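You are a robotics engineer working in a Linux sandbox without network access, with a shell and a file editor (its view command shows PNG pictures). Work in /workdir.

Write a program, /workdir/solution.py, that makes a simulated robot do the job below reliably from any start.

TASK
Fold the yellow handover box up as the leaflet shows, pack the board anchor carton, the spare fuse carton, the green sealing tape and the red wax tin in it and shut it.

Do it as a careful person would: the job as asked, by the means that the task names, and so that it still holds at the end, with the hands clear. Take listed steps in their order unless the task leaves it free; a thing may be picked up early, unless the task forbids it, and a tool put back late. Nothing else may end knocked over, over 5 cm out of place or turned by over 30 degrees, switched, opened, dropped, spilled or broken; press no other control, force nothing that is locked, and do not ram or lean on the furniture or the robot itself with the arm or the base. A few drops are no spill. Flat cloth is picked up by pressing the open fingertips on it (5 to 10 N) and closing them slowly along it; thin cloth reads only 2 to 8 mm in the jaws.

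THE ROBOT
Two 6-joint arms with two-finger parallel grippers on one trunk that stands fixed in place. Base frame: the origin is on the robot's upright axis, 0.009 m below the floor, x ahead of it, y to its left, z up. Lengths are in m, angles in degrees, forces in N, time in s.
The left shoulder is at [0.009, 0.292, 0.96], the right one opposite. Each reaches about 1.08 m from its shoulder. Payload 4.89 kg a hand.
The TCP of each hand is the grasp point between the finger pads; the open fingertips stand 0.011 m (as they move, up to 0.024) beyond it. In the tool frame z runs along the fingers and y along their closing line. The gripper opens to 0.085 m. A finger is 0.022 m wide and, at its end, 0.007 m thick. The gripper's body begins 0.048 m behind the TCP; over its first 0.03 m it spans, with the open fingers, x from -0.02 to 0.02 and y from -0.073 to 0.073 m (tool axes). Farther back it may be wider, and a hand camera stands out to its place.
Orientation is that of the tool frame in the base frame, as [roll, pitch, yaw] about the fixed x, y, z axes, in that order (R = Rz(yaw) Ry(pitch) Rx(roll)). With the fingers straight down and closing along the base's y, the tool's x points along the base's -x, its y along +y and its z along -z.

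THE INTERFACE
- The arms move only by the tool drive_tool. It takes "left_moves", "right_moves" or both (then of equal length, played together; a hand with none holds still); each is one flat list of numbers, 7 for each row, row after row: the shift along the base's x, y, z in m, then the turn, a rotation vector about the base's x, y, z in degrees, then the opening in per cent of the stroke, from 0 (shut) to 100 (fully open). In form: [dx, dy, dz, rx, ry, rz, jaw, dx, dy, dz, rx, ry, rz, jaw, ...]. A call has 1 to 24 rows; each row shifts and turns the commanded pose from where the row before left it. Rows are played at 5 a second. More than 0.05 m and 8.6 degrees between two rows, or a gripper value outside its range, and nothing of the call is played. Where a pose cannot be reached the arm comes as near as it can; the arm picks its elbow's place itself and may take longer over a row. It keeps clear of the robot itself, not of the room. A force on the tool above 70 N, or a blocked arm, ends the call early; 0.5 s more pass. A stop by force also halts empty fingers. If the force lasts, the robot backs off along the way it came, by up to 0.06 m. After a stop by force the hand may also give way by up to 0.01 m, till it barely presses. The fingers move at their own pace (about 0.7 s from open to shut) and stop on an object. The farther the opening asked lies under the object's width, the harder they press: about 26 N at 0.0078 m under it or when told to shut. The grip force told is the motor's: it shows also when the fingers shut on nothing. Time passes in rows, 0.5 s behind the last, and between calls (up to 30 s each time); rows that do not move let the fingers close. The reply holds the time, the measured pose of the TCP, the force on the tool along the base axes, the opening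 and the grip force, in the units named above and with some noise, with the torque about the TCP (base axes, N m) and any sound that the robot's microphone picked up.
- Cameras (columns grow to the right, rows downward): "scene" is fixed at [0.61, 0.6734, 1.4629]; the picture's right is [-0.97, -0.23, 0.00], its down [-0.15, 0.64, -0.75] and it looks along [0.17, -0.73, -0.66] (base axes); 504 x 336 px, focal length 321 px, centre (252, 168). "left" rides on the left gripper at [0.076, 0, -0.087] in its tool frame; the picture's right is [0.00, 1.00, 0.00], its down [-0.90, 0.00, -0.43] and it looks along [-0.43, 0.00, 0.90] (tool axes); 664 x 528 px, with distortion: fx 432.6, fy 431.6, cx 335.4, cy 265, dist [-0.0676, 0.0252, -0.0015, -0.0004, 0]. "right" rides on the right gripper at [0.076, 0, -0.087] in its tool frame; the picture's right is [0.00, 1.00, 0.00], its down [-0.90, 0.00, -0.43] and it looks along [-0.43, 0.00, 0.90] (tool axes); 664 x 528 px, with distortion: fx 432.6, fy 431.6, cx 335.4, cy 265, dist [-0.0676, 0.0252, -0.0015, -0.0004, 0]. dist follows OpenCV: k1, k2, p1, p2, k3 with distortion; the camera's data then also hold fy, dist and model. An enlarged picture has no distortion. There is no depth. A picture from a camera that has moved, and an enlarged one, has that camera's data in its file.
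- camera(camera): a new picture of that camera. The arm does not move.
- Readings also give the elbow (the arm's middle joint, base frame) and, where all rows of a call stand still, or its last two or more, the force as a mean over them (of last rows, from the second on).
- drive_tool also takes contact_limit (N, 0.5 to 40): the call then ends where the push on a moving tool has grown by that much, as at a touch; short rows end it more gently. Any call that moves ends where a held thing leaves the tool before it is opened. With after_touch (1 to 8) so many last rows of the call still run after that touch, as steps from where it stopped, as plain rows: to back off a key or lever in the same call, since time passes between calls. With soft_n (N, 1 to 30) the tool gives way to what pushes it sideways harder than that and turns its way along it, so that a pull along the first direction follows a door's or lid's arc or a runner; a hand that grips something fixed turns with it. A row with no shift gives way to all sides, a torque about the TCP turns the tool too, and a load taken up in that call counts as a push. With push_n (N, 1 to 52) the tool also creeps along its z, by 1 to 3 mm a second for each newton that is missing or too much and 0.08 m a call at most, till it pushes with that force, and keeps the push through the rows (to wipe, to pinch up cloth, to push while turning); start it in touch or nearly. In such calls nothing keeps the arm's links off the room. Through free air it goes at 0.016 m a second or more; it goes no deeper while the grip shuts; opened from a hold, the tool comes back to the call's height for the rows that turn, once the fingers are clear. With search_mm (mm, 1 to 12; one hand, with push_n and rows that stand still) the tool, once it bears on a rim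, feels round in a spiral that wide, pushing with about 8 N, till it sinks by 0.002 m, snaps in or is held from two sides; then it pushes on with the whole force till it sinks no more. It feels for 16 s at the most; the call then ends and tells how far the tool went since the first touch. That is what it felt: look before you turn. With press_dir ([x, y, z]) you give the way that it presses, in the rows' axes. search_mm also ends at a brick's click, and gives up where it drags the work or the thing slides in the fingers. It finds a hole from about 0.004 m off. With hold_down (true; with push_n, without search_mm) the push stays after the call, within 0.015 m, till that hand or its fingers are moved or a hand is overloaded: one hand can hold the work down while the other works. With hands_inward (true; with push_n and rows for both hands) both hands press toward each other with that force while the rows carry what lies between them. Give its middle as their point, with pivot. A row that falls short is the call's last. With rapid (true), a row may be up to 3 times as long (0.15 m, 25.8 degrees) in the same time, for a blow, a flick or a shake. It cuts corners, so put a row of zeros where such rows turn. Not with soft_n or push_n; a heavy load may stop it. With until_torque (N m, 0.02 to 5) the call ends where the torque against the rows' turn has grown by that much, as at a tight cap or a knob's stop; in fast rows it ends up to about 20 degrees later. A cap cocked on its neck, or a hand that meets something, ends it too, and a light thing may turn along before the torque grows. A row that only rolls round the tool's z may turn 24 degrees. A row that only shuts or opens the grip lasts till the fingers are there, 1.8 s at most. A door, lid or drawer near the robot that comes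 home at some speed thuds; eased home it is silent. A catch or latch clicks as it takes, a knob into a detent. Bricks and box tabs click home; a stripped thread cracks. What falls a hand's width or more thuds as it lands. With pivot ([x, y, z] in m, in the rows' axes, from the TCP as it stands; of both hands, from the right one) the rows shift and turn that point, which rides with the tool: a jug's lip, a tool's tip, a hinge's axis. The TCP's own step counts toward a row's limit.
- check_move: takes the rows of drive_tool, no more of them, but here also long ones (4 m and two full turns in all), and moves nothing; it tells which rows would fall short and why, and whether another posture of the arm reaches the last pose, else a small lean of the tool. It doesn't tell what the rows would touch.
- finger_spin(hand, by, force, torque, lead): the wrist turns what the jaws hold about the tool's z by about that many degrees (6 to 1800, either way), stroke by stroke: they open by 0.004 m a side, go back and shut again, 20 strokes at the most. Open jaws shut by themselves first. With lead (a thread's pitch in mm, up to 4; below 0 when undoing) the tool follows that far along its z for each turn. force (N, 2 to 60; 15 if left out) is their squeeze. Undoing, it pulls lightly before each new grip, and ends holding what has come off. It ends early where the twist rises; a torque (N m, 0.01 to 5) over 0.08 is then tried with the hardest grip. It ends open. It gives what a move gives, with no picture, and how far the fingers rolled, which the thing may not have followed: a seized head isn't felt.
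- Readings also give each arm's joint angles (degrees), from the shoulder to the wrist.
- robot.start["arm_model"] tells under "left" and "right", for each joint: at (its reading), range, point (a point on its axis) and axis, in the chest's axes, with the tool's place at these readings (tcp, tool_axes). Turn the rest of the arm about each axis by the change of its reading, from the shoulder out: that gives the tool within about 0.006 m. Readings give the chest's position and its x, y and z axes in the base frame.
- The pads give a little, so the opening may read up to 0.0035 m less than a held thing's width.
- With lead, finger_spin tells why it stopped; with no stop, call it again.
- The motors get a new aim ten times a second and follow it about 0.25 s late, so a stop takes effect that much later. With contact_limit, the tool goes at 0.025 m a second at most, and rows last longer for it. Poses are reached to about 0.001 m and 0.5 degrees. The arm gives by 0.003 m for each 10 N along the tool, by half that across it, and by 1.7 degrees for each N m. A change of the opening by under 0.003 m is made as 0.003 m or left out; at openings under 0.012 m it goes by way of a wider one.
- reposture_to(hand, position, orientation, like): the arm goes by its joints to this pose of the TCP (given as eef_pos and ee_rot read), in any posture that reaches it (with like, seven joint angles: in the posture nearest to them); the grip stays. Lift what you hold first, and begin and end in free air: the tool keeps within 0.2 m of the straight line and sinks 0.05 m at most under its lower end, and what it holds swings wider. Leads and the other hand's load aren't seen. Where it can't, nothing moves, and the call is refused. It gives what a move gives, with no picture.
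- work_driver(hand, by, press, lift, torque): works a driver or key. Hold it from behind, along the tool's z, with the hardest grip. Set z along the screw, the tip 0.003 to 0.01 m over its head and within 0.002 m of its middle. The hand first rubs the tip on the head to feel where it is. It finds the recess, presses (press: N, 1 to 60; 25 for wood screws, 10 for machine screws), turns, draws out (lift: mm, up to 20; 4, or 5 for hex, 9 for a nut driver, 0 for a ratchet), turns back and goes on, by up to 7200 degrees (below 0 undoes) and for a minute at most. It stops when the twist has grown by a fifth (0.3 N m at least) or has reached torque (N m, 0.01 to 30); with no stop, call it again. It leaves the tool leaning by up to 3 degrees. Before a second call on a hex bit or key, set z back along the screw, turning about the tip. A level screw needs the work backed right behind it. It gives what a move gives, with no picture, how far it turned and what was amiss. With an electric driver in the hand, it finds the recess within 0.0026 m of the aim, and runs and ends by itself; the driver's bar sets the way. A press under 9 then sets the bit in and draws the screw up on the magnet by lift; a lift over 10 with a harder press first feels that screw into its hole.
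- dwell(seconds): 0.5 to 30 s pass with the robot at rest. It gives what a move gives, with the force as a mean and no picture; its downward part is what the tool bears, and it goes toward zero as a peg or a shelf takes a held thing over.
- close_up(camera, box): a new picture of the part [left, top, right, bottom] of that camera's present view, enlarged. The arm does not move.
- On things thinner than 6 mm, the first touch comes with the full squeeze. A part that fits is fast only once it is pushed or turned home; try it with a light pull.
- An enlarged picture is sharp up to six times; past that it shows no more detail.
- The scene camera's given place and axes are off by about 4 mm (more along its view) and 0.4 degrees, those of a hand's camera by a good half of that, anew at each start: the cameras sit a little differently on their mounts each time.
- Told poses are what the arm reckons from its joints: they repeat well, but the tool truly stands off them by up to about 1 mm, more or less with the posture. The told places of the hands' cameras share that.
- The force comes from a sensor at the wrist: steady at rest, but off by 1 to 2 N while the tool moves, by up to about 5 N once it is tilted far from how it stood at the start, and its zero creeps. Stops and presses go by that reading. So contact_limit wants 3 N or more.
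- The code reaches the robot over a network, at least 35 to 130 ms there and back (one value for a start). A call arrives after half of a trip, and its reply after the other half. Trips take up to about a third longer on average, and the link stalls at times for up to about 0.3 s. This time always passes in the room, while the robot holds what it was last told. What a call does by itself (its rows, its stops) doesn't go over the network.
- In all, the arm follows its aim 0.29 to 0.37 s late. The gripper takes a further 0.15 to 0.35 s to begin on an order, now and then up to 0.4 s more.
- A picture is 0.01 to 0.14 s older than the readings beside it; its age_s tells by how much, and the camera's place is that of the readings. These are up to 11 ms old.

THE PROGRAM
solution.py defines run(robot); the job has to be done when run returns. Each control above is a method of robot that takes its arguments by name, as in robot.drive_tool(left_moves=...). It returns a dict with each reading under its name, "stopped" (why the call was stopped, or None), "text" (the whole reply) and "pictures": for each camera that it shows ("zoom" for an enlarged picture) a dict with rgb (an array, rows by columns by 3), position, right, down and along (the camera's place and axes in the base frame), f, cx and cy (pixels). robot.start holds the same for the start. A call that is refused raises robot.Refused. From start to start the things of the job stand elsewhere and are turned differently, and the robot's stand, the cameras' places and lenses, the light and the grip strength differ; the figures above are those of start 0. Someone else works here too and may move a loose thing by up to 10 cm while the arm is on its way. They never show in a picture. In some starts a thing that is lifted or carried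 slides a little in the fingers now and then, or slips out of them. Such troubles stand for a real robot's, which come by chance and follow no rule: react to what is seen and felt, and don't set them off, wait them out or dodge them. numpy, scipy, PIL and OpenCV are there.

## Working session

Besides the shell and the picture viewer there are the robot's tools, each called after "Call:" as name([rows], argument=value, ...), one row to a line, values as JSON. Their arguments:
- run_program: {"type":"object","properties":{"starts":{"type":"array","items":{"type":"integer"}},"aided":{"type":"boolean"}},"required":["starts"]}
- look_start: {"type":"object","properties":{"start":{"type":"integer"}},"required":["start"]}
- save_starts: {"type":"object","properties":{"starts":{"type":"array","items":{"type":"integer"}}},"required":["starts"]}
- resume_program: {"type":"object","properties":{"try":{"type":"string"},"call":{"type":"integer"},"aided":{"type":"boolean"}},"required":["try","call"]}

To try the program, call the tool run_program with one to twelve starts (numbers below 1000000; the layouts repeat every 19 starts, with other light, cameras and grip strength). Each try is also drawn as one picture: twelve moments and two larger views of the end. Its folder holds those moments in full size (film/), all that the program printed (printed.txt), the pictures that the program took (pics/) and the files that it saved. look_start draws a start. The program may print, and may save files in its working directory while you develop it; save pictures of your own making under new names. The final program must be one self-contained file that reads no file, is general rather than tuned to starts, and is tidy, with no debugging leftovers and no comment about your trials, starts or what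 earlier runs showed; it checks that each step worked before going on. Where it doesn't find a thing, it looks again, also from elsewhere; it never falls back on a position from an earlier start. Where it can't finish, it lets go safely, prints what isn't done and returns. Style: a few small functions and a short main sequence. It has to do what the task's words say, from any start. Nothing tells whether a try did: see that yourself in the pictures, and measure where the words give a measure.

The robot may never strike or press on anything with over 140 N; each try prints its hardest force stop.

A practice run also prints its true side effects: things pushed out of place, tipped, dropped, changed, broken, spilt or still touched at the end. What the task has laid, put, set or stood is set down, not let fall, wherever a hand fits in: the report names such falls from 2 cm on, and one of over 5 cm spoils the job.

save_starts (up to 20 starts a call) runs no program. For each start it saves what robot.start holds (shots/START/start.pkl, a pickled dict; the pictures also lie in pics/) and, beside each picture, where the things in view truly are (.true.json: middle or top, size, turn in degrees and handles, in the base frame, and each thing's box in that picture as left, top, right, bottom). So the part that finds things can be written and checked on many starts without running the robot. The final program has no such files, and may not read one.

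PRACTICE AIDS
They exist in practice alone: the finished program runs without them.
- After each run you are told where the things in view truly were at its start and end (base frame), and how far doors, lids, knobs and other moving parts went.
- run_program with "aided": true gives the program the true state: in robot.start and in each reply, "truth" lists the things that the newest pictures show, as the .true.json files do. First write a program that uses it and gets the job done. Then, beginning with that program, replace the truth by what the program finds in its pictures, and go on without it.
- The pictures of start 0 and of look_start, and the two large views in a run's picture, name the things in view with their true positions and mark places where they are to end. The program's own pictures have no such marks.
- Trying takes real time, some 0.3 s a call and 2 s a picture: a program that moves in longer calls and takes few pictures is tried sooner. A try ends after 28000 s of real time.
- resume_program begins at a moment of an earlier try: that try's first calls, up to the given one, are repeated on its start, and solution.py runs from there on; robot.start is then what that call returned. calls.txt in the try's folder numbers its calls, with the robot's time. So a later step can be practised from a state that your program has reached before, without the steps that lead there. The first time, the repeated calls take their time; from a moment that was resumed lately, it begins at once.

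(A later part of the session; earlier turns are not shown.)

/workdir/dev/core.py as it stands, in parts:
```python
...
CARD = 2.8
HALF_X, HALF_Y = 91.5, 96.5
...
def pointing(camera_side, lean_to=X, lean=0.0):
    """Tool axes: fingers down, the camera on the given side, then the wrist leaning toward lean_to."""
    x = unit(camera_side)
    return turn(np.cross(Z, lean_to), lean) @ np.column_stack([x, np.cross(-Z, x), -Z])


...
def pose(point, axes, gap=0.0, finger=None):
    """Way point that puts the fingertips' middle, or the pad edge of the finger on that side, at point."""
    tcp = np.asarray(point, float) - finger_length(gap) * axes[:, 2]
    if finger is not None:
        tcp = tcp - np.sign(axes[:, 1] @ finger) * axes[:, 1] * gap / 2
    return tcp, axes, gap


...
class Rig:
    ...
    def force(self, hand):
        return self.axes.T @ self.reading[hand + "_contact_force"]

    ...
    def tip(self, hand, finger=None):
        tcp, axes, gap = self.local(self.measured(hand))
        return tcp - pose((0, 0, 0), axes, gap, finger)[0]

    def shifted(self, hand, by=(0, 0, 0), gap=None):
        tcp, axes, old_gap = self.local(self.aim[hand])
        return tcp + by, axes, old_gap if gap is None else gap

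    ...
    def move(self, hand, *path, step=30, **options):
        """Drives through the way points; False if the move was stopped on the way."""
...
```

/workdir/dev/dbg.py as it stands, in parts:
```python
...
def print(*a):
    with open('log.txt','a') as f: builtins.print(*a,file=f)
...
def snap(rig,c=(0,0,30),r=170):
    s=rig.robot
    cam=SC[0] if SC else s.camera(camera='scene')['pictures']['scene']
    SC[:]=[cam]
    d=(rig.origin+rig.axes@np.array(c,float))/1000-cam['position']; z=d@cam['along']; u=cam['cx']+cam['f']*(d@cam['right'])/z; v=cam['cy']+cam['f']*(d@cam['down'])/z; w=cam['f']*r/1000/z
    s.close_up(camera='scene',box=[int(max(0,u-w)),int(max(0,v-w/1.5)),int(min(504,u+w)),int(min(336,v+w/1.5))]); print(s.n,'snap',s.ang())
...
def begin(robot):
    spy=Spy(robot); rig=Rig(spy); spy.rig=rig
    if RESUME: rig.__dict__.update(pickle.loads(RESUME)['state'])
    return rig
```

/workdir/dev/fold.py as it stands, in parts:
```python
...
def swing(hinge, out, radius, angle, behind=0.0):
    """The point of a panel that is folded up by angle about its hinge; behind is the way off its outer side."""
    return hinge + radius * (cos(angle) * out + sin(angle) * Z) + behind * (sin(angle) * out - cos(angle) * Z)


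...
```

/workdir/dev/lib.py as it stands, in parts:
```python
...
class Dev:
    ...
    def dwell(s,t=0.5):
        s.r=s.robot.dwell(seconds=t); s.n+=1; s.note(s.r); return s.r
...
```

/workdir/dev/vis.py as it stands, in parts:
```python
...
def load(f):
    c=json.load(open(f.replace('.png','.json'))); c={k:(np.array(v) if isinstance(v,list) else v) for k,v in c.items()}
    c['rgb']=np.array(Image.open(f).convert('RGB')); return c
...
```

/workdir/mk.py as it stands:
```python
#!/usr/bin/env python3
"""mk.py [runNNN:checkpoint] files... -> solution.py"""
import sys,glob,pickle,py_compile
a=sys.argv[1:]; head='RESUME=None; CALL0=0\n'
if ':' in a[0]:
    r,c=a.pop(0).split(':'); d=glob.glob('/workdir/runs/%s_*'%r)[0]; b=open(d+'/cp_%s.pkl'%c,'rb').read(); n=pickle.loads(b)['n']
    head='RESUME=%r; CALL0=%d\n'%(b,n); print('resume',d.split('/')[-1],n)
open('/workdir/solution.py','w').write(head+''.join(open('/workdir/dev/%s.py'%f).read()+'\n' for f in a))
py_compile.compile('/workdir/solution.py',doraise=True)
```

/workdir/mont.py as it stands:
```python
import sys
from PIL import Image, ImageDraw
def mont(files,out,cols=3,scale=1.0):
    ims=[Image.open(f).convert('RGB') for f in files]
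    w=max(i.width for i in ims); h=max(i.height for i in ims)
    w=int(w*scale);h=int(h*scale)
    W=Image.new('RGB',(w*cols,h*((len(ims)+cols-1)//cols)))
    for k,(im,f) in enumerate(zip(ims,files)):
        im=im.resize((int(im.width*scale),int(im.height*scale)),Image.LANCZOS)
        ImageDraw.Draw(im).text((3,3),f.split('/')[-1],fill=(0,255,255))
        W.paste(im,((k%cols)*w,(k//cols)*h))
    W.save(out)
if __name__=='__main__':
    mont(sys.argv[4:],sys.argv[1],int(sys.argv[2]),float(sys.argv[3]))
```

```bash
cd /workdir && cat dev/fold.py && cat dev/dbg.py && cat dev/x4.py && cat dev/x3.py && cat dev/x1.py && cat dev/vis.py
```

```text
def hold_down(rig, hand, point, axes, force=40):
    """Presses the shut fingers on the card at point."""
    spot = np.array([*point, CARD + 5])
    rig.move(hand, pose(spot + 110 * Z, axes), pose(spot + 8 * Z, axes))
    free = rig.force(hand)
    if rig.move(hand, pose(spot - 10 * Z, axes), step=2, contact_limit=4):
        raise Failed("the card is not under the holding hand")
    for share in (0.4, 0.8, 1, 1):
        excess = rig.force(hand) - free - share * force * Z
        rig.move(hand, rig.shifted(hand, excess * (0.3, 0.3, 0.5)), step=4)


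def let_go(rig, hand):
    tcp, axes, gap = rig.local(rig.measured(hand))
    rig.move(hand, (tcp + 2 * Z, axes, gap), step=8)
    rig.move(hand, (tcp + 110 * Z, axes, gap))


def stand_by(rig, hand):
    rig.move(hand, pose((-40, 230 if hand == "left" else -230, 150), pointing(-X), 85))


def swing(hinge, out, radius, angle, behind=0.0):
    """The point of a panel that is folded up by angle about its hinge; behind is the way off its outer side."""
    return hinge + radius * (cos(angle) * out + sin(angle) * Z) + behind * (sin(angle) * out - cos(angle) * Z)


def pry_up(rig, hand, axes, hinge, out, edge, facing, to=60, press=10):
    """Lifts a flat panel by pressing one pad against a point of its edge and going along that point's arc."""
    def at(gap, angle=0, up=0.0):
        point = hinge + turn(np.cross(out, Z), angle) @ (edge - hinge + gap * facing)
        return pose(point + (up - CARD / 2) * Z, axes, 85, facing)

    for attempt in range(3):
        rig.move(hand, at(7, up=70), at(7, up=5))
        free = rig.force(hand)
        rig.move(hand, at(7, up=-2.5), step=3)
        level = rig.tip(hand, facing)[2]
        rig.move(hand, at(7, up=level - 2), at(-0.45 * press, up=level - 2), step=3)
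        found = rig.tip(hand, facing) - edge
        gap = found @ facing - press * 0.45
        rig.move(hand, at(gap, up=level - 1))
        for angle in np.linspace(0, to, 7)[1:]:
            rig.move(hand, at(gap, angle - to / 12, level - 0.5), at(gap, angle, level - 0.5), step=3)
            pressure = (rig.force(hand) - free) @ turn(np.cross(out, Z), angle) @ facing
            if pressure < 2:
                break
            gap -= np.clip((press - pressure) * 0.25, -1.5, 1.5)
        else:
            rig.move(hand, at(10, to), step=4)
            return
        press += 2
    raise Failed("a panel could not be lifted")


def bend_over(rig, hand, axes, hinge, out, width, to):
    """Pushes a half raised panel over to that angle and lets it spring back slowly."""
    def at(angle):
        if angle < 95:
            point = swing(hinge, out, width, angle, CARD / 2) + 12 * axes[:, 2]
        else:
            point = swing(hinge, out, width - 12, angle, CARD / 2)
        return pose(point, axes, 85, out)

    outside = hinge + (width + 8) * out
    rig.move(hand, pose(outside + width * Z, axes, 85, out), pose(outside + 4 * Z, axes, 85, out))
    rig.move(hand, *[at(a) for a in np.linspace(20, to, 20)], step=12)
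    rig.move(hand, *[at(a) for a in np.linspace(to, 45, 12)], pose(outside + 75 * Z, axes, 85, out))


def fold_panel(rig, hand, camera_side, hinge, out, width, to):
    axes = pointing(camera_side, out, 6)
    hinge = np.array([*hinge, CARD / 2])
    pry_up(rig, hand, axes, hinge, out, hinge + width * out, out)
    bend_over(rig, hand, axes, hinge, out, width, to)


def fold_ear(rig, hand, side, end, axes, squeeze):
    """Sweeps an ear round its hinge with one finger, then pinches it against its side wall."""
    def at(inward, beyond, gap, z=16):
        return pose((side * (HALF_X - inward), end * (EAR_Y + beyond), z), axes, gap, -side * X)

    rig.move(hand, at(-48, 28, 0, 90), at(-48, 28, 0))
    rig.move(hand, at(20, 28, 0), at(25, 25, 70), at(32, 10, 70, 22), at(32, -5, 70, 22), at(26, -32, 64, 20), step=10)
    rig.move(hand, at(22, -32, 40, 20), *[at(squeeze / 2, -32, squeeze, 20)] * 4, step=4)
    rig.move(hand, at(26, -32, 64, 20), at(32, 0, 70, 22), at(30, 30, 70, 22), step=10)
    rig.move(hand, at(30, 30, 70, 90))


def front_point(wall, roll, reach, behind=0.0):
    top = swing(np.array([0, -HALF_Y, CARD / 2]), -Y, 53.1, wall)
    return swing(swing(top, -Y, 6.7, wall + roll / 2), -Y, reach, wall + roll, behind)



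# ---- development aids ----
import builtins, pickle, os
def print(*a):
    with open('log.txt','a') as f: builtins.print(*a,file=f)
def _f(v,n=0): return ','.join('%.*f'%(n,x) for x in v)
class Spy:
    def __init__(s,robot):
        s._r=robot; s.start=robot.start; s.Refused=robot.Refused; s.n=CALL0; s.truth={}; s.fresh=set(); s.rig=None; s.note(robot.start); s.quiet=False
    def note(s,r):
        if r.get('truth'):
            s.fresh=set()
            for t in r['truth']:
                k=t['name'].replace('yellow handover box','').strip() or 'box'; s.truth[k]=t; s.fresh.add(k)
    def ang(s):
        b=s.truth.get('box'); g=s.rig
        if not b or g is None: return ''
        q=g.axes.T@(np.array(b['centre'])*1000-g.origin); yaw=b['yaw']-np.degrees(np.arctan2(g.axes[1,0],g.axes[0,0]))
        return '| %s y%.1f t%d '%(_f(q),yaw,b['tilt'])+s.changed()
    def changed(s):
        old=s.__dict__.setdefault('old',{}); out=[]
        for k,t in sorted(s.truth.items()):
            if 'now' in t and k in s.fresh and abs(t['now']-old.get(k,0))>0.7: old[k]=t['now']; out.append(''.join(w[0] for w in k.split())+'=%.0f'%t['now'])
        return ' '.join(out)
    def __getattr__(s,name):
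        fn=getattr(s._r,name)
        def call(**kw):
            r=fn(**kw); s.n+=1; s.note(r); g=s.rig
            if name=='drive_tool' and g is not None:
                extra=[l for l in r['text'].split('\n') if not l.startswith(('left_','right_','chest','time_s','left joints','right joints'))]
                extra=' | '.join(extra).replace('the force on the tool changed by as much as was asked; the commanded pose now lies on the row\'s line, as far along as the tool got','touch')[:260]
                g.reading=r
                for h in ('left','right'):
                    if h+'_moves' in kw and (extra or not s.quiet):
                        print(s.n,h[0].upper(),_f(g.tip(h),1),'g%.1f'%g.gap(h),'F',_f(g.force(h),1),s.ang(),extra)
            return r
        return call
def true_frame(rig):
    s=rig.robot; b=s.truth['box']; c=np.array(b['centre'])*1000; yaw=b['yaw']
    A=[];B=[]
    for k,q in (('left side',(-91.5,0)),('right side',(91.5,0)),('back wall',(0,96.5)),('front wall',(0,-96.5))):
        if k in s.fresh: A.append(q);B.append(np.array(s.truth[k]['pivot'][:2])*1000)
    A=np.array(A+[(0,0)]);B=np.array(B+[c[:2]])
    rig.axes=turn(Z,yaw); xy=(B-A@rig.axes[:2,:2].T).mean(0)
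    z=rig.origin[2] or (b['foot_top_z'][0]*1000+b['foot_top_z'][1]*1000-2.8+c[2]-1.4)/3
    rig.origin=np.array([*xy,z])
def snap(rig,c=(0,0,30),r=170):
    s=rig.robot
    cam=SC[0] if SC else s.camera(camera='scene')['pictures']['scene']
    SC[:]=[cam]
    d=(rig.origin+rig.axes@np.array(c,float))/1000-cam['position']; z=d@cam['along']; u=cam['cx']+cam['f']*(d@cam['right'])/z; v=cam['cy']+cam['f']*(d@cam['down'])/z; w=cam['f']*r/1000/z
    s.close_up(camera='scene',box=[int(max(0,u-w)),int(max(0,v-w/1.5)),int(min(504,u+w)),int(min(336,v+w/1.5))]); print(s.n,'snap',s.ang())
SC=[]
def checkpoint(rig,name):
    pickle.dump(dict(n=rig.robot.n,state={k:v for k,v in rig.__dict__.items() if k not in('robot','reading')}),open('cp_%s.pkl'%name,'wb')); print('== checkpoint',name,rig.robot.n)
def begin(robot):
    spy=Spy(robot); rig=Rig(spy); spy.rig=rig
    if RESUME: rig.__dict__.update(pickle.loads(RESUME)['state'])
    return rig
def keep(rig,hand,f=42): rig.move(hand,*[rig.shifted(hand)]*3,push_n=f,press_dir=[0,0,-1],hold_down=True)
lam=15
def tool(tip): return turn(-X,tip)@pointing(-X,-X,lam)
def at(point,tip,gap,back=0,up=0,finger=Y):
    R=turn(-X,tip)
    return pose(point+R@np.array([0,-back,11*sin(lam)-up]),tool(tip),gap,None if finger is None else R@finger)
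def both(i,o):
    d=np.subtract(i,o); return at(np.array([0,*i]),-np.degrees(np.arctan2(d[1],d[0])),np.hypot(*d))
H=np.array([0,-HALF_Y,CARD/2])
def inner(w,top,ab,d,behind=0): return swing(swing(swing(H,-Y,53.1,w),-Y,6.7,w+top),-Y,d,ab,behind)
def run(robot):
    rig=begin(robot); h='right'
    let_go(rig,'left'); hold_down(rig,'left',(0,-55),pointing(-X,Y,40)); snap(rig); true_frame(rig)
    pry_up(rig,'right',pointing(-Y,-X,7),H,-Y,np.array([-85,-197,CARD/2]),-X,to=78,press=8)
    rig.move(h,rig.shifted(h,40*Z))
    let_go(rig,'left'); hold_down(rig,'left',(0,60),pointing(-X,Y,40)); keep(rig,'left')
    def grip(w,top,ab,gap,d=28): return at(inner(w,top,ab,d),ab-90,gap,finger=None)
    rig.move(h,at(np.array([0,-200,140]),-20,50,finger=None),grip(36,0,40,50,70)); snap(rig,(0,-110,30),110)
    rig.move(h,grip(36,0,40,50),step=10); rig.move(h,*[grip(36,0,40,0)]*5)
    for w,t,ab in ((25,5,50),(20,10,70),(20,10,100),(20,10,125),(60,8,125),(100,0,120),(52,0,102)): rig.move(h,grip(w,t,ab,0),step=8)
    rig.move(h,*[grip(52,0,102,30)]*3); rig.move(h,grip(52,0,102,30,80)); snap(rig,(0,-110,30),110)
    checkpoint(rig,'creased')
    rig.move(h,both((-150,130),(-178,90)),both((-130,72),(-158,32)))
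    for o in ((-125,33),(-112,39),(-98,43)): rig.move(h,both(np.add(o,(28,44)),o),step=5)
    snap(rig,(0,-110,30),110)
    checkpoint(rig,'over')
    for ab,top,oz in ((160,5,43),(180,10,43),(200,15,38),(220,25,33),(240,35,26),(255,45,20),(270,60,18)):
        if rig.force(h)[2]>35: break
        p=both(inner(90,top,ab,40,1.4)[1:],(-98,oz))
        for k in range(3):
            if rig.move(h,p,p,step=4): break
    p=rig.shifted(h,gap=0); rig.move(h,p,p,p,p)
    snap(rig,(0,-110,30),110)
    checkpoint(rig,'pinched')
    for k in range(4): rig.move(h,rig.shifted(h,-4*Z),step=2)
    p=rig.shifted(h,gap=25); rig.move(h,p,p,p); rig.move(h,rig.shifted(h,100*Z)); stand_by(rig,h); snap(rig,(0,-90,30),110)
    checkpoint(rig,'front')
def run(robot):
    rig=begin(robot)
    stand_by(rig,'left'); let_go(rig,'right')
    hold_down(rig,'right',(0,-185),pointing(-X,-Y,30),25); snap(rig); true_frame(rig)
    for s in (1,-1):
        fold_ear(rig,'left',s,-1,pointing(Y,Y,3 if s>0 else 12),14); snap(rig)
    stand_by(rig,'left'); let_go(rig,'right'); stand_by(rig,'right'); snap(rig); true_frame(rig)
    hold_down(rig,'left',(0,0),pointing(-X,Y,40))
    checkpoint(rig,'ears')
    H=np.array([0,-HALF_Y,CARD/2])
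    snap(rig,(0,-140,20),100)
    pry_up(rig,'right',pointing(-Y,-X,15),H,-Y,np.array([-85,-188,CARD/2]),-X,to=38,press=7)
    rig.move('right',rig.shifted('right',40*Z)); stand_by(rig,'right'); snap(rig,(0,-140,20),100)
    checkpoint(rig,'pried')
def run(robot):
    rig=begin(robot); true_frame(rig); snap(rig)
    hold_down(rig,'right',(0,-50),-Y)
    L=pointing(Y,-X,6)
    rig.move('left',pose((-160,60,60),L,85,-X),pose((-160,60,4),L,85,-X))
    print('holder',rig.force('right'))
    rig.move('left',pose((-160,60,-4),L,85,-X),step=2,contact_limit=4)
    print('holder',rig.force('right'))
    rig.aim['right']=rig.measured('right') if rig.force('right')[2]<15 else rig.aim['right']
    hold_down(rig,'right',(0,-50),-Y)
    for s,to in ((-1,168),(1,176)):
        fold_panel(rig,'left',Y,(s*HALF_X,45),s*X,52,to); snap(rig)
    checkpoint(rig,'sides')
    for s,g in ((1,22),(-1,16)):
        true_frame(rig); snap(rig,(s*90,100,30),80)
        fold_ear(rig,'left',s,1,30,g); snap(rig)
    checkpoint(rig,'backears')
import json,numpy as np,cv2
from PIL import Image
def load(f):
    c=json.load(open(f.replace('.png','.json'))); c={k:(np.array(v) if isinstance(v,list) else v) for k,v in c.items()}
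    c['rgb']=np.array(Image.open(f).convert('RGB')); return c
def proj(c,P):
    d=np.asarray(P,float)-c['position']; z=d@c['along']; x=d@c['right']/z; y=d@c['down']/z
    if 'dist' in c:
        k1,k2,p1,p2,k3=c['dist']; r=x*x+y*y; g=1+k1*r+k2*r*r+k3*r**3
        x,y=x*g+2*p1*x*y+p2*(r+2*x*x),y*g+p1*(r+2*y*y)+2*p2*x*y
    return np.stack([c['cx']+c['f']*x,c['cy']+c.get('fy',c['f'])*y],-1)
def rect(c,o,B,xs,ys,z=0):
    X,Y=np.meshgrid(xs,ys,indexing='ij'); P=o+X[...,None]*B[:,0]+Y[...,None]*B[:,1]+z*B[:,2]
    uv=(proj(c,P)-0.5).astype(np.float32)
    return cv2.remap(c['rgb'],uv[...,0],uv[...,1],cv2.INTER_CUBIC)
```

```bash
cd /workdir && ls runs && cat runs/021*/log.txt | tail -80 && ls runs/021*/pics | tail -30 && ls start0/pics
```

```text
002_start7
003_start7
004_start7
005_start7
006_start7
007_start7
008_start7
009_start7
010_start7
011_start7
012_start7
013_start7
014_start7
015_start7
016_start7
017_start7
018_start7
019_start7
020_start7
021_start7
022_start7
117 L -0.2,-0.8,7.0 g0.0 F 1.4,0.3,-0.2 | 0,0,1 y0.0 t0 lbe=85 lfe=91 ls=73 rbe=83 rfe=90 rs=75 
118 L -0.2,-0.4,115.7 g0.0 F 1.1,0.6,-0.7 | 0,0,1 y0.0 t0  
119 L -0.4,-54.6,16.8 g0.0 F 0.5,1.1,0.4 | 0,0,1 y0.0 t0  
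120 L -0.2,-54.7,5.4 g0.0 F 1.2,0.1,1.3 | 0,0,1 y0.0 t0  stopped in row 9 (left hand): touch
121 L -0.3,-54.7,5.0 g0.0 F -2.8,0.6,16.5 | 0,0,1 y0.0 t0  
122 L -0.2,-54.6,4.8 g0.0 F -6.2,2.4,34.2 | 0,0,1 y0.0 t0  
123 L -0.2,-54.6,4.8 g0.0 F -1.3,0.8,42.1 | 0,0,1 y0.0 t0  
124 L -0.2,-54.5,4.9 g0.0 F 2.0,-1.0,38.8 | 0,0,1 y0.0 t0  
126 snap | 0,0,1 y0.0 t0 
127 R -50.2,-196.9,10.8 g85.2 F 0.5,0.1,-0.6 | 0,0,1 y0.0 t0  
128 R -49.9,-197.1,5.6 g85.2 F 1.1,-0.3,2.9 | 0,0,1 y0.0 t0  
129 R -43.0,-196.6,4.5 g85.6 F -11.1,-0.7,4.3 | 0,0,1 y0.0 t0  
130 R -42.9,-196.6,4.5 g85.6 F -11.5,-0.2,3.5 | 0,0,1 y0.0 t0  
131 R -39.3,-194.2,28.3 g85.2 F 0.7,0.2,-0.6 | 0,0,1 y0.0 t0 fw=1 iw=-1 
132 R -50.6,-196.5,10.5 g85.2 F 0.7,0.9,0.0 | 0,0,1 y0.0 t0  
133 R -49.8,-196.4,5.2 g85.6 F 0.9,-0.2,4.1 | 0,0,1 y0.0 t0  
134 R -43.0,-196.1,4.4 g85.6 F -13.8,-1.3,5.4 | 0,0,1 y0.0 t0  
135 R -43.0,-196.1,4.6 g85.6 F -11.1,-0.5,4.4 | 0,0,1 y0.0 t0  
136 R -42.3,-193.6,25.1 g85.6 F -8.5,-1.2,-2.6 | 0,0,1 y0.0 t0 fw=12 iw=2 wt=3 
137 R -42.0,-186.0,45.7 g85.6 F -10.0,-1.2,-4.2 | 0,0,1 y0.0 t0 fw=25 iw=0 
138 R -38.6,-173.5,68.5 g85.2 F 0.4,0.2,-1.2 | 0,0,1 y0.0 t0 fw=9 iw=1 wt=1 
139 R -50.2,-196.4,10.6 g85.2 F -0.2,0.0,-0.1 | 0,0,1 y0.0 t0 fw=7 iw=-0 wt=-0 
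140 R -49.8,-195.8,5.3 g85.6 F 0.2,-0.4,3.6 | 0,0,1 y0.0 t0 fw=5 wt=-1 
141 R -41.2,-195.8,4.6 g85.6 F -10.6,-0.1,5.6 | 0,0,1 y0.0 t0 iw=-1 
142 R -41.1,-195.7,4.6 g85.6 F -13.7,0.7,4.6 | 0,0,1 y0.0 t0  
143 R -39.8,-192.2,24.5 g85.6 F -9.8,3.6,-4.0 | 0,1,1 y1.0 t0 fw=20 iw=-6 wt=-4 
144 R -39.4,-184.8,43.7 g85.6 F -11.6,3.0,-8.0 | 1,-0,1 y1.0 t0 fw=34 iw=-9 wt=-6 
145 R -39.0,-173.9,65.0 g85.6 F -10.9,-0.4,-3.6 | 1,-0,1 y1.0 t0 fw=37 iw=1 wt=2 
146 R -38.9,-157.8,81.8 g85.6 F -10.9,-2.2,-2.2 | 1,-0,1 y1.0 t0 fw=48 iw=2 wt=3 
147 R -39.0,-138.7,94.3 g85.6 F -13.6,-3.5,0.0 | 1,-0,1 y1.0 t0 fw=61 
148 R -39.4,-117.1,102.9 g85.6 F -11.7,-2.6,0.7 | 1,-0,1 y1.0 t0 fw=73 
149 R -52.9,-116.2,103.6 g85.2 F 1.1,-0.1,-0.7 | 1,-0,1 y1.0 t0 fw=33 iw=1 wt=1 
150 R -53.2,-116.4,143.3 g85.2 F -0.1,-0.5,-1.2 | 1,-0,1 y1.0 t0  
151 L 0.8,-53.9,6.4 g0.0 F 0.9,0.7,-0.1 | 1,1,1 y1.0 t0  
152 L 1.1,-53.6,114.7 g0.0 F 0.9,0.6,-0.3 | 1,1,1 y1.0 t0  
153 L -0.1,60.3,15.0 g0.0 F 0.9,0.1,-0.1 | 1,1,1 y1.0 t0  
154 L -0.4,60.6,5.4 g0.0 F 0.8,1.0,1.2 | 1,1,1 y1.0 t0  stopped in row 8 (left hand): touch
155 L -0.1,60.4,4.8 g0.0 F -2.8,0.3,17.4 | 1,1,1 y1.0 t0  
156 L -0.1,60.5,4.9 g0.0 F -3.1,-0.2,33.6 | 1,1,1 y1.0 t0  
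157 L -0.0,60.5,4.9 g0.0 F -0.5,-0.3,39.9 | 1,1,1 y1.0 t0  
158 L -0.0,60.5,4.9 g0.0 F -0.7,0.0,39.7 | 1,1,1 y1.0 t0  
159 L -0.0,60.5,4.9 g0.0 F -1.2,-0.4,42.1 | 1,1,1 y1.0 t0  
160 R -0.5,-200.9,85.2 g49.6 F -1.5,-0.1,3.0 | 1,1,1 y1.0 t0  
161 snap | 1,1,1 y1.0 t0 
162 R -0.7,-169.0,57.0 g49.6 F -1.6,-1.1,2.6 | 1,1,1 y1.0 t0  
163 R -0.7,-168.8,57.7 g3.2 F -3.3,-1.9,2.9 | 1,1,1 y1.0 t0 fw=37 
164 R -0.6,-170.1,53.5 g3.2 F -1.3,-0.7,4.6 | 1,1,1 y1.0 t0 fw=27 iw=12 wt=10 
165 R -0.8,-163.2,54.1 g3.2 F 0.3,-0.4,3.5 | 1,1,1 y1.0 t0 fw=22 iw=34 wt=13 
166 R -1.3,-147.0,55.2 g3.2 F -0.4,-2.1,2.6 | 1,1,1 y1.0 t0 fw=21 iw=65 
167 R -1.3,-134.4,50.4 g3.2 F -3.1,-1.2,0.0 | 1,1,1 y1.0 t0 iw=92 wt=11 
168 R -1.6,-108.6,79.2 g3.2 F -2.4,-1.5,-2.4 | 1,1,1 y1.0 t0 fw=60 iw=60 wt=5 
169 R -1.7,-73.1,87.7 g3.2 F -4.8,-6.9,-2.8 | 1,1,1 y1.0 t0 fw=97 iw=25 lfe=117 ls=72 rfe=121 rs=74 wt=0 
170 R -0.4,-127.1,79.5 g3.2 F 0.7,-0.2,-0.2 | 1,1,1 y1.0 t0 fw=52 iw=49 lfe=91 rfe=91 wt=1 
171 R -0.0,-126.8,79.9 g30.0 F 1.0,-0.3,-0.4 | 1,1,1 y1.0 t0 fw=46 iw=46 
172 R -0.1,-116.6,131.1 g30.0 F 1.0,-0.4,-1.6 | 1,1,1 y1.0 t0  
173 snap | 1,1,1 y1.0 t0 
== checkpoint creased 173
174 R 0.2,-146.9,56.3 g49.2 F -0.1,-2.6,5.4 | 1,1,1 y1.0 t0 fw=29 iw=80 wt=6 
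175 R 0.1,-114.8,58.0 g52.4 F -1.3,-2.8,4.8 | 1,1,1 y1.0 t0 fw=51 iw=82 wt=7 
176 R -0.0,-102.0,64.0 g52.4 F -0.5,-2.9,3.6 | 1,1,1 y1.0 t0 fw=67 iw=69 wt=6 
177 R -0.4,-88.1,67.5 g52.4 F -1.3,-3.6,2.0 | 1,1,1 y1.0 t0 fw=87 iw=50 wt=2 
178 snap | 1,1,1 y1.0 t0 
== checkpoint over 178
179 R 0.0,-81.3,63.5 g52.4 F 0.7,-2.6,4.1 | 1,1,1 y1.0 t0 fw=90 iw=62 lfe=96 rfe=94 wt=4 
180 R 0.1,-77.6,63.8 g48.8 F -1.7,1.9,12.8 | 1,1,1 y1.0 t0 fw=92 iw=69 lfe=101 ls=74 rfe=98 rs=75 
181 R 0.3,-75.6,63.0 g44.8 F -1.9,3.5,24.7 | 1,1,1 y1.0 t0 iw=76 lfe=102 ls=75 rfe=100 rs=76 wt=5 
182 R 0.7,-76.2,63.3 g38.0 F -3.8,5.9,39.3 | 1,1,1 y1.0 t0 iw=82 ls=77 rs=77 
183 R 0.8,-79.9,61.2 g30.0 F -6.6,-3.8,40.2 | 1,1,1 y1.0 t0 iw=84 lfe=104 ls=78 rfe=100 rs=78 wt=6 
184 snap | 1,1,1 y1.0 t0 
== checkpoint pinched 184
185 R 0.8,-81.7,61.0 g25.6 F -9.4,-7.5,47.3 | 1,1,1 y1.0 t0 ls=79 rs=79 wt=8 
186 R 1.1,-83.2,60.0 g23.2 F -10.3,-11.3,53.5 | 1,1,1 y1.0 t0 iw=87 ls=80 rfe=101 rs=80 wt=9 
187 R 1.4,-83.5,59.2 g23.2 F -11.7,-12.1,58.2 | 1,1,1 y1.0 t0 iw=89 ls=81 
188 R 1.5,-83.7,58.4 g23.2 F -12.6,-13.1,61.3 | 1,1,1 y1.0 t0 iw=93 ls=82 rfe=100 rs=81 wt=7 
189 R 3.0,-88.6,67.1 g25.2 F 2.3,-2.4,2.7 | 1,1,1 y1.0 t0 iw=68 lfe=107 ls=80 rfe=108 rs=80 
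190 R -0.1,-81.1,122.5 g24.8 F 0.4,-0.2,-1.0 | 1,1,1 y1.0 t0 fw=51 iw=50 lfe=91 ls=76 rfe=91 rs=78 wt=2 
191 R -39.8,-231.3,151.1 g85.2 F 0.4,0.5,-0.5 | 1,1,1 y1.0 t0  
192 snap | 1,1,1 y1.0 t0 
== checkpoint front 192
155_scene.json
155_scene.png
156_zoom.json
156_zoom.png
195_zoom.json
195_zoom.png
209_zoom.json
209_zoom.png
214_zoom.json
214_zoom.png
221_zoom.json
221_zoom.png
229_zoom.json
229_zoom.png
000_left.json
000_left.png
000_right.json
000_right.png
000_scene.json
000_scene.png
```

View /workdir/start0/pics/000_scene.png

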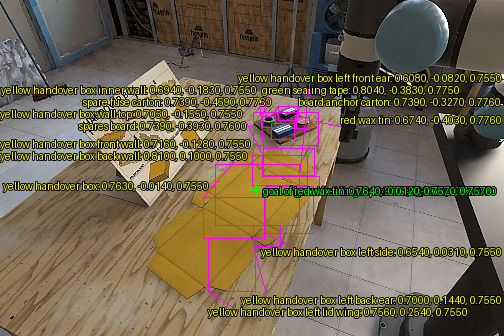

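```bash
cd /workdir && python3 mont.py tmp/m.png 2 1 runs/021*/pics/209_zoom.png runs/021*/pics/214_zoom.png runs/021*/pics/221_zoom.png runs/021*/pics/229_zoom.png && python3 -c "
from PIL import Image; print(Image.open('/workdir/tmp/m.png').size)"; python3 - <<'E'
import json,glob
f=sorted(glob.glob('/workdir/shots/7/pics/*scene*.true.json')+glob.glob('/workdir/shots/7/*scene*.true.json'))
print(f)
for t in json.load(open(f[0])) if f else []:
    print(json.dumps(t)[:420])
E
```

```text
(1008, 672)
['/workdir/shots/7/pics/000_scene.true.json']
"time_s"
"things"
```

View /workdir/tmp/m.png

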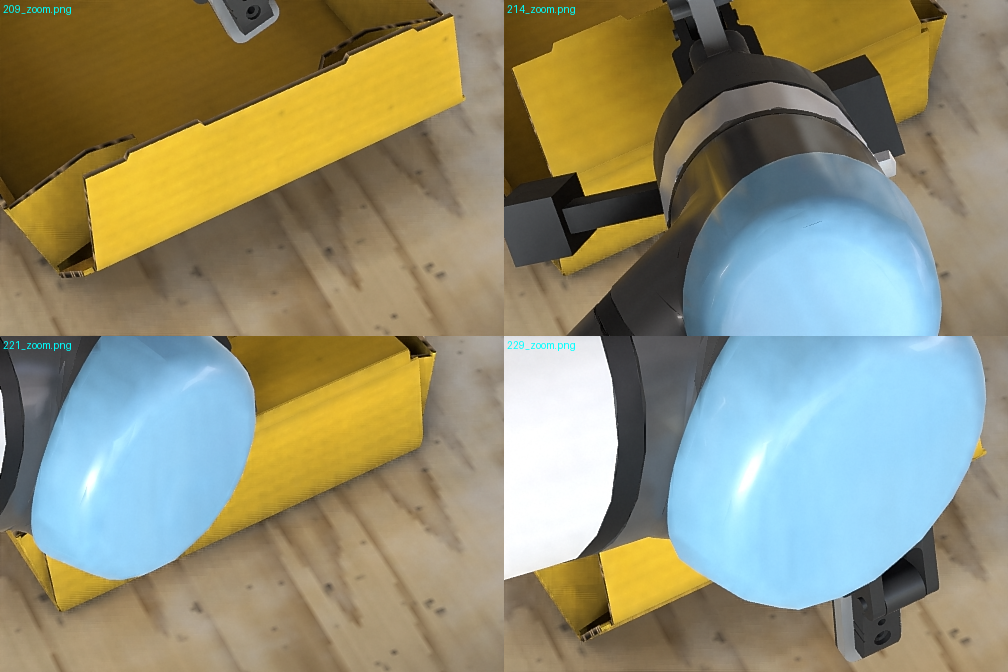

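```bash
cd /workdir && python3 - <<'E'
import json,glob
for t in json.load(open('/workdir/shots/7/pics/000_scene.true.json'))['things']:
    print({k:v for k,v in t.items() if k in('name','now','range','size','limits','travel','from','to','kind','unit')}, [k for k in t] if 'side' in t['name'] else '')
E
sed -n 14,62p runs/015*/log.txt | cut -c1-150
```

```text
{'name': 'yellow handover box', 'size': [0.183, 0.193, 0.003]} 
{'name': 'board anchor carton', 'size': [0.075, 0.046, 0.021]} 
{'name': 'yellow handover box inside', 'size': [0.156, 0.156]} ['name', 'top', 'size', 'yaw']
{'name': 'spare fuse carton', 'size': [0.068, 0.042, 0.02]} 
{'name': 'green sealing tape', 'size': [0.05, 0.05, 0.019]} 
{'name': 'red wax tin', 'size': [0.052, 0.052, 0.02]} 
{'name': 'yellow handover box lid', 'now': 0.0} 
{'name': 'yellow handover box back wall', 'now': -0.0} 
{'name': 'yellow handover box left lid wing', 'now': 0.0} 
{'name': 'yellow handover box left back ear', 'now': 0.0} 
{'name': 'yellow handover box right lid wing', 'now': 0.0} 
{'name': 'yellow handover box lid flap', 'now': 0.0} 
{'name': 'yellow handover box right back ear', 'now': 0.0} 
{'name': 'yellow handover box left front ear', 'now': -0.0} 
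{'name': 'yellow handover box left side', 'now': 0.0} ['name', 'centre', 'moves', 'axis', 'pivot', 'now', 'shut_open', 'box']
{'name': 'yellow handover box inner wall', 'now': -0.0} 
14 R -0.2,-49.4,9.9 g0 F -1.2,-0.3,3.6 | -0,0,1 y0.0 t0  stopped in row 6 (right hand): touch
15 R -0.3,-49.4,9.6 g0 F -5.0,-1.2,16.1 | -0,0,1 y0.0 t0  
16 R -0.1,-49.8,9.4 g0 F -8.4,-2.7,30.8 | -0,0,1 y0.0 t0  
17 R -0.1,-49.8,9.4 g0 F -4.2,0.5,38.9 | -0,0,1 y0.0 t0  
18 R -0.1,-49.8,9.4 g0 F -4.4,0.3,41.1 | -0,0,1 y0.0 t0  
19 R -0.2,-49.8,9.3 g0 F -1.8,0.0,40.6 | -0,0,1 y0.0 t0  
20 L -109.3,45.3,9.5 g85 F -0.0,-0.1,1.0 | -0,0,1 y0.0 t0  
21 L -108.5,44.8,4.2 g86 F -0.1,-0.2,4.1 | -0,0,1 y0.0 t0  
22 L -101.9,45.1,4.5 g85 F -0.3,-0.0,1.5 | -0,0,1 y0.0 t0  
23 L -100.7,45.1,4.1 g85 F -5.6,0.9,2.4 | -0,0,1 y0.0 t0  
24 L -100.4,45.0,3.9 g86 F -10.5,1.9,1.4 | -0,0,1 y0.0 t0  
25 L -100.1,45.1,10.2 g86 F -9.7,1.1,-0.9 | 1,-0,1 y0.0 t0 ls=7 
26 L -97.6,45.6,17.9 g86 F -10.5,2.8,-1.6 | 1,-0,1 y-1.0 t0 ls=15 
27 L -94.2,45.7,26.3 g86 F -10.6,0.1,-0.3 | 1,-0,1 y-1.0 t0 ls=25 
28 L -89.5,45.8,33.1 g86 F -13.2,2.5,3.2 | 1,-0,1 y-1.0 t0 ls=34 
29 L -83.7,45.5,40.5 g86 F -11.8,2.7,5.1 | 2,-0,1 y-1.0 t0 ls=44 
30 L -77.3,45.6,46.3 g86 F -11.5,1.2,7.7 | 2,-0,1 y-1.0 t0 ls=53 
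31 L -80.6,45.9,58.4 g85 F 0.1,-0.5,0.3 | 2,-0,1 y-1.0 t0 ls=23 
32 L -109.9,45.7,9.6 g85 F 0.2,0.2,0.8 | 2,-0,1 y-1.0 t0 ls=23 
33 L -14.0,45.4,25.4 g86 F -10.2,0.1,22.5 | 2,-0,1 y-1.0 t0 lbe=-25 lfe=-25 ls=147 
34 L -109.7,46.0,81.1 g85 F 0.2,0.2,-0.2 | 2,-0,1 y-1.0 t0 lbe=-14 lfe=-15 ls=76 
35 snap | 2,-0,1 y-1.0 t0 lbe=-14 lfe=-15 ls=76
36 L 108.4,46.2,9.9 g85 F -0.1,0.3,1.2 | 2,-0,1 y-1.0 t0 lfe=-15 ls=76 
37 L 108.3,45.4,4.1 g85 F 0.4,1.2,3.1 | 2,-0,1 y-1.0 t0 lfe=-15 ls=76 
38 L 101.9,45.9,6.5 g85 F 2.3,0.5,3.0 | 2,-0,1 y-1.0 t0 lfe=-15 ls=76 
39 L 98.6,45.7,6.5 g85 F 3.4,-0.4,4.4 | 2,-0,1 y-1.0 t0 lfe=-15 ls=76 
40 L 96.2,45.8,6.4 g85 F 2.5,0.4,4.7 | 2,-0,1 y-1.0 t0 lfe=-15 ls=76 
41 L 93.0,45.8,6.4 g85 F 3.2,-0.9,4.5 | 2,-0,1 y-1.0 t0 lfe=-15 ls=76 
42 L 89.2,45.5,6.5 g85 F 0.7,0.4,4.1 | 2,-0,1 y-1.0 t0 lfe=-15 ls=76 
43 L 87.0,45.8,6.6 g85 F 2.9,-0.1,4.0 | 2,-0,1 y-1.0 t0 lfe=-15 ls=76 
44 L 84.8,45.9,11.1 g85 F -0.1,0.1,-0.1 | 2,-0,1 y-1.0 t0 lfe=-15 ls=76 
45 L 107.3,45.9,10.4 g85 F 0.4,-0.2,1.0 | 2,-0,1 y-1.0 t0 lfe=-15 ls=76 
46 L 107.8,45.9,4.1 g85 F -0.1,0.5,2.4 | 2,-0,1 y-1.0 t0 lfe=-15 ls=76 
47 L 103.4,46.2,6.0 g85 F 6.5,0.8,-0.4 | 2,-0,1 y-1.0 t0 lfe=-15 ls=76 rs=2 
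48 L 101.5,46.9,6.1 g86 F 11.3,1.2,0.6 | -0,-1,1 y0.0 t0 lfe=-15 ls=76 rs=2 
49 L 100.5,46.9,13.2 g86 F 9.0,0.9,-1.8 | -0,-1,1 y0.0 t0 lfe=-15 ls=76 rs=9 
50 L 97.7,47.3,22.1 g86 F 10.2,2.2,-1.4 | -0,-1,1 y0.0 t0 lfe=-15 ls=76 rs=19 
51 L 93.8,47.1,30.1 g86 F 11.8,2.3,0.7 | -0,-1,1 y0.0 t0 lfe=-15 ls=76 rs=29 
52 L 88.8,47.4,36.8 g86 F 9.6,2.4,1.9 | -0,-1,1 y0.0 t0 lfe=-15 ls=76 rs=38 
53 L 82.6,47.2,43.2 g86 F 9.1,2.7,3.7 | -0,-1,1 y0.0 t0 lbe=-14 lfe=-15 ls=76 rs=48 
54 L 75.8,47.2,48.3 g86 F 9.1,2.3,6.8 | -0,-1,1 y0.0 t0 lbe=-14 lfe=-15 ls=76 rs=57 
55 L 80.1,45.8,58.8 g85 F -0.0,0.3,0.4 | -0,-1,1 y0.0 t0 lbe=-14 lfe=-15 ls=76 rs=26 
56 L 108.8,45.3,10.6 g85 F 0.3,0.0,0.7 | -0,-1,1 y0.0 t0 lfe=-15 ls=76 rs=26 
57 L 16.4,46.1,23.7 g86 F 11.9,1.3,20.6 | -0,-1,1 y0.0 t0 lbe=-14 lfe=-15 ls=76 rbe=-28 rfe=-28 rs=148 
58 L 109.4,45.8,82.2 g85 F 0.6,-0.3,0.2 | -0,-1,1 y0.0 t0 lbe=-14 lfe=-15 ls=76 rbe=-19 rfe=-19 rs=77 
59 snap | -0,-1,1 y0.0 t0 lbe=-14 lfe=-15 ls=76 rbe=-19 rfe=-19 rs=77
== checkpoint sides 59
60 snap | 0,-0,1 y0.0 t0 lbe=-14 lfe=-15 ls=76 rbe=-19 rfe=-19 rs=77
61 L 140.3,122.5,65.8 g0 F 0.5,0.8,1.1 | 0,-0,1 y0.0 t0 lfe=-15 ls=76 rbe=-19 rfe=-19 rs=77 
```

```bash
cd /workdir && python3 - <<'E'
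import json,glob
for t in json.load(open('/workdir/shots/7/pics/000_scene.true.json'))['things']:
    if 'shut_open' in t: print(t['name'],t['shut_open'])
E
cat > dev/x5.py <<'E'
def run(robot):
    rig=begin(robot); h='left'
    for s in (-1,):
        out=s*X; axes=pointing(Y,out,6); hinge=np.array([s*HALF_X,30,CARD/2])
        def at(a,r=44): return pose(swing(hinge,out,r,a,CARD/2),axes,85,out)
        rig.move(h,rig.shifted(h,30*Z),pose(hinge+50*out+100*Z,axes,85,out),at(50))
        for a in (90,110,120,130,140,150,160,170,180):
            rig.move(h,at(a),step=6)
        for k in range(8):
            t=rig.tip(h,out)-hinge; a=np.degrees(np.arctan2(t[2],t@out))
            f=np.linalg.norm(rig.force(h))
            if f>56: break
            rig.move(h,pose(swing(hinge,out,44,a,-(f+7)/2.1),axes,85,out),step=4)
        snap(rig)
        rig.move(h,*[at(a) for a in (170,150,130,110,90,60)],step=10); snap(rig)
E
./mk.py 015:sides core fold dbg x5
```

```text
yellow handover box lid [90.0, 0.0]
yellow handover box back wall [90.0, 0.0]
yellow handover box left lid wing [90.0, 0.0]
yellow handover box left back ear [90.0, 0.0]
yellow handover box right lid wing [90.0, 0.0]
yellow handover box lid flap [90.0, 0.0]
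yellow handover box right back ear [90.0, 0.0]
yellow handover box left front ear [90.0, 0.0]
yellow handover box left side [90.0, 0.0]
yellow handover box inner wall [90.0, 0.0]
resume 015_start7 59
```

Call:
resume_program(try="015_start7", call=59, aided=true)

```text
start 7: the program ran to its end; ended at 114 s after 20 calls; force stops 0; side effects: spares is still touched; picture: runs/023_start7/film.png
truly, at the start (base frame, m): yellow handover box middle [0.736, 0.188, 0.739], turned 10.0 degrees; board anchor carton middle [0.86, -0.182, 0.76], turned -172.0 degrees; yellow handover box inside top [0.735, 0.189, 0.741], turned 10.0 degrees; spare fuse carton middle [0.942, -0.078, 0.76], turned -166.0 degrees; green sealing tape middle [0.844, -0.097, 0.759], turned -169.0 degrees; red wax tin middle [0.958, -0.163, 0.76], turned -169.0 degrees; yellow handover box lid middle [0.695, 0.426, 0.739], turned to 0.0 degrees (shut 90.0, open 0.0); yellow handover box back wall middle [0.715, 0.309, 0.739], turned to -0.0 degrees (shut 90.0, open 0.0); yellow handover box left lid wing middle [0.588, 0.411, 0.739], turned to 0.0 degrees (shut 90.0, open 0.0); yellow handover box left back ear middle [0.599, 0.289, 0.739], turned to 0.0 degrees (shut 90.0, open 0.0); yellow handover box right lid wing middle [0.801, 0.447, 0.739], turned to 0.0 degrees (shut 90.0, open 0.0); yellow handover box lid flap middle [0.676, 0.537, 0.739], turned to 0.0 degrees (shut 90.0, open 0.0); yellow handover box right back ear middle [0.831, 0.328, 0.739], turned to 0.0 degrees (shut 90.0, open 0.0); yellow handover box left front ear middle [0.64, 0.047, 0.739], turned to -0.0 degrees (shut 90.0, open 0.0); yellow handover box left side middle [0.619, 0.168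, 0.739], turned to 0.0 degrees (shut 90.0, open 0.0); yellow handover box inner wall middle [0.766, 0.008, 0.739], turned to -0.0 degrees (shut 90.0, open 0.0)
truly, at the end (base frame, m): yellow handover box middle [0.737, 0.187, 0.739], turned 10.0 degrees; board anchor carton middle [0.86, -0.182, 0.76], turned -172.0 degrees; yellow handover box inside top [0.736, 0.189, 0.741], turned 10.0 degrees; spare fuse carton middle [0.942, -0.078, 0.76], turned -166.0 degrees; green sealing tape middle [0.844, -0.097, 0.759], turned -169.0 degrees; red wax tin middle [0.958, -0.163, 0.76], turned -169.0 degrees; yellow handover box left side middle [0.649, 0.172, 0.766], turned to 95.8 degrees (shut 90.0, open 0.0); yellow handover box front wall middle [0.757, 0.066, 0.739], turned to 0.0 degrees (shut 90.0, open 0.0); yellow handover box wall top middle [0.762, 0.036, 0.739], turned to -0.0 degrees (shut 90.0, open 0.0); yellow handover box left back ear middle [0.61, 0.281, 0.768], turned to -43.9 degrees (shut 90.0, open 0.0); yellow handover box right side middle [0.833, 0.203, 0.765], turned to 76.8 degrees (shut 90.0, open 0.0); yellow handover box left front ear middle [0.648, 0.056, 0.768], turned to -43.9 degrees (shut 90.0, open 0.0); yellow handover box inner wall middle [0.767, 0.007, 0.739], turned to -0.0 degrees (shut 90.0, open 0.0); yellow handover box right front ear middle [0.862, 0.086, 0.763], turned to -19.3 degrees (shut 90.0, open 0.0); yellow handover box back wall middle [0.716, 0.309, 0.739], turned to 0.0 degrees (shut 90.0, open 0.0); yellow handover box right back ear middle [0.822, 0.324, 0.763], turned to -19.3 degrees (shut 90.0, open 0.0)
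truly, parts that move: yellow handover box lid turns from 90 (shut) to 0 (open) degrees: 0 at the start, 0 to 0 on the way, 0 at the end; yellow handover box back wall turns from 90 (shut) to 0 (open) degrees: -0 at the start, -0 to -0 on the way, 0 at the end; yellow handover box left lid wing turns from 90 (shut) to 0 (open) degrees: 0 at the start, 0 to 0 on the way, 0 at the end; yellow handover box left back ear turns from 90 (shut) to 0 (open) degrees: 0 at the start, -78.9 to 0 on the way, -43.9 at the end; yellow handover box right lid wing turns from 90 (shut) to 0 (open) degrees: 0 at the start, 0 to 0 on the way, 0 at the end; yellow handover box lid flap turns from 90 (shut) to 0 (open) degrees: 0 at the start, 0 to 0 on the way, 0 at the end; yellow handover box right back ear turns from 90 (shut) to 0 (open) degrees: 0 at the start, -27.9 to 0 on the way, -19.3 at the end; yellow handover box left front ear turns from 90 (shut) to 0 (open) degrees: -0 at the start, -78.9 to -0 on the way, -43.9 at the end
```

```bash
cd /workdir && ./lg
```

```text
61 L -79.0,30.7,39.7 g85.2 F 0.0,-0.3,0.8 | -0,-1,1 y0.0 t0 lbe=-14 lfe=-15 ls=76 rbe=-19 rfe=-19 rs=77 
62 L -51.1,31.0,51.0 g85.2 F -1.5,-0.9,0.1 | -0,-1,1 y0.0 t0 ls=90 
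63 L -35.4,30.9,48.7 g85.2 F -2.0,-1.1,-0.1 | -0,-1,1 y0.0 t0 ls=109 
64 L -28.9,31.0,46.4 g85.2 F -2.2,0.4,1.3 | -0,-1,1 y0.0 t0 ls=117 
65 L -21.7,30.9,42.4 g85.2 F -2.6,0.9,2.0 | -0,-1,1 y0.0 t0 ls=127 
66 L -16.2,31.0,37.5 g85.2 F -1.3,-0.6,3.9 | -0,-1,1 y0.0 t0 ls=136 
67 L -12.3,30.9,32.8 g85.2 F -3.1,0.3,6.8 | -0,-1,1 y0.0 t0 lbe=-20 lfe=-20 ls=143 
68 L -9.6,30.8,28.8 g85.6 F -5.4,0.5,13.0 | -0,-1,1 y0.0 t0 lbe=-34 lfe=-34 ls=149 
69 L -6.6,30.9,21.0 g85.6 F -5.2,0.4,13.6 | -0,-1,1 y0.0 t0 lbe=-69 lfe=-69 ls=159 
70 L -8.3,30.9,17.2 g86.4 F -11.8,2.5,22.5 | -0,-1,1 y0.0 t0 lbe=-79 lfe=-79 ls=161 
71 L -6.2,30.9,17.5 g86.0 F -14.6,3.1,29.6 | -0,-1,1 y0.0 t0  
72 L -5.8,30.9,17.0 g86.0 F -17.3,3.3,35.4 | -0,-1,1 y0.0 t0 ls=162 
73 L -6.6,30.7,15.9 g86.4 F -21.3,4.9,41.0 | -0,-1,1 y0.0 t0  
74 L -7.1,30.8,15.0 g86.4 F -25.7,4.9,48.5 | -0,-1,1 y0.0 t0  
75 L -7.5,30.7,14.0 g86.8 F -30.5,6.7,55.0 | -0,-1,1 y0.0 t0 ls=163 
77 snap | -0,-1,1 y0.0 t0 
78 L -72.0,30.9,44.9 g85.2 F 0.4,-0.3,0.3 | 1,-1,1 y0.0 t0 lbe=-44 lfe=-44 ls=96 
79 snap | 1,-1,1 y0.0 t0 
```

```bash
cd /workdir && cat > dev/x5.py <<'E'
def run(robot):
    rig=begin(robot); h='left'
    for s in (-1,):
        out=s*X; axes=pointing(Y,out,6); hinge=np.array([s*HALF_X,30,CARD/2])
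        def at(a,r=44): return pose(swing(hinge,out,r,a,CARD/2),axes,85,out)
        rig.move(h,rig.shifted(h,30*Z),pose(hinge+50*out+100*Z,axes,85,out),at(50))
        for to,wait in ((145,0),(145,10),(145,20),(172,0),(172,0),(172,10),(195,0),(195,10)):
            rig.move(h,*[at(a) for a in np.linspace(70,to,12)],step=12)
            if wait: rig.robot.dwell(seconds=wait); rig.move(h,at(to))
            rig.move(h,*[at(a) for a in np.linspace(to,60,10)],step=15)
            print('to',to,'wait',wait,rig.robot.truth['left side']['now'],rig.reading['time_s'])
        rig.robot.dwell(seconds=20); rig.move(h,at(60))
E
./mk.py 015:sides core fold dbg x5
```

```text
resume 015_start7 59
```

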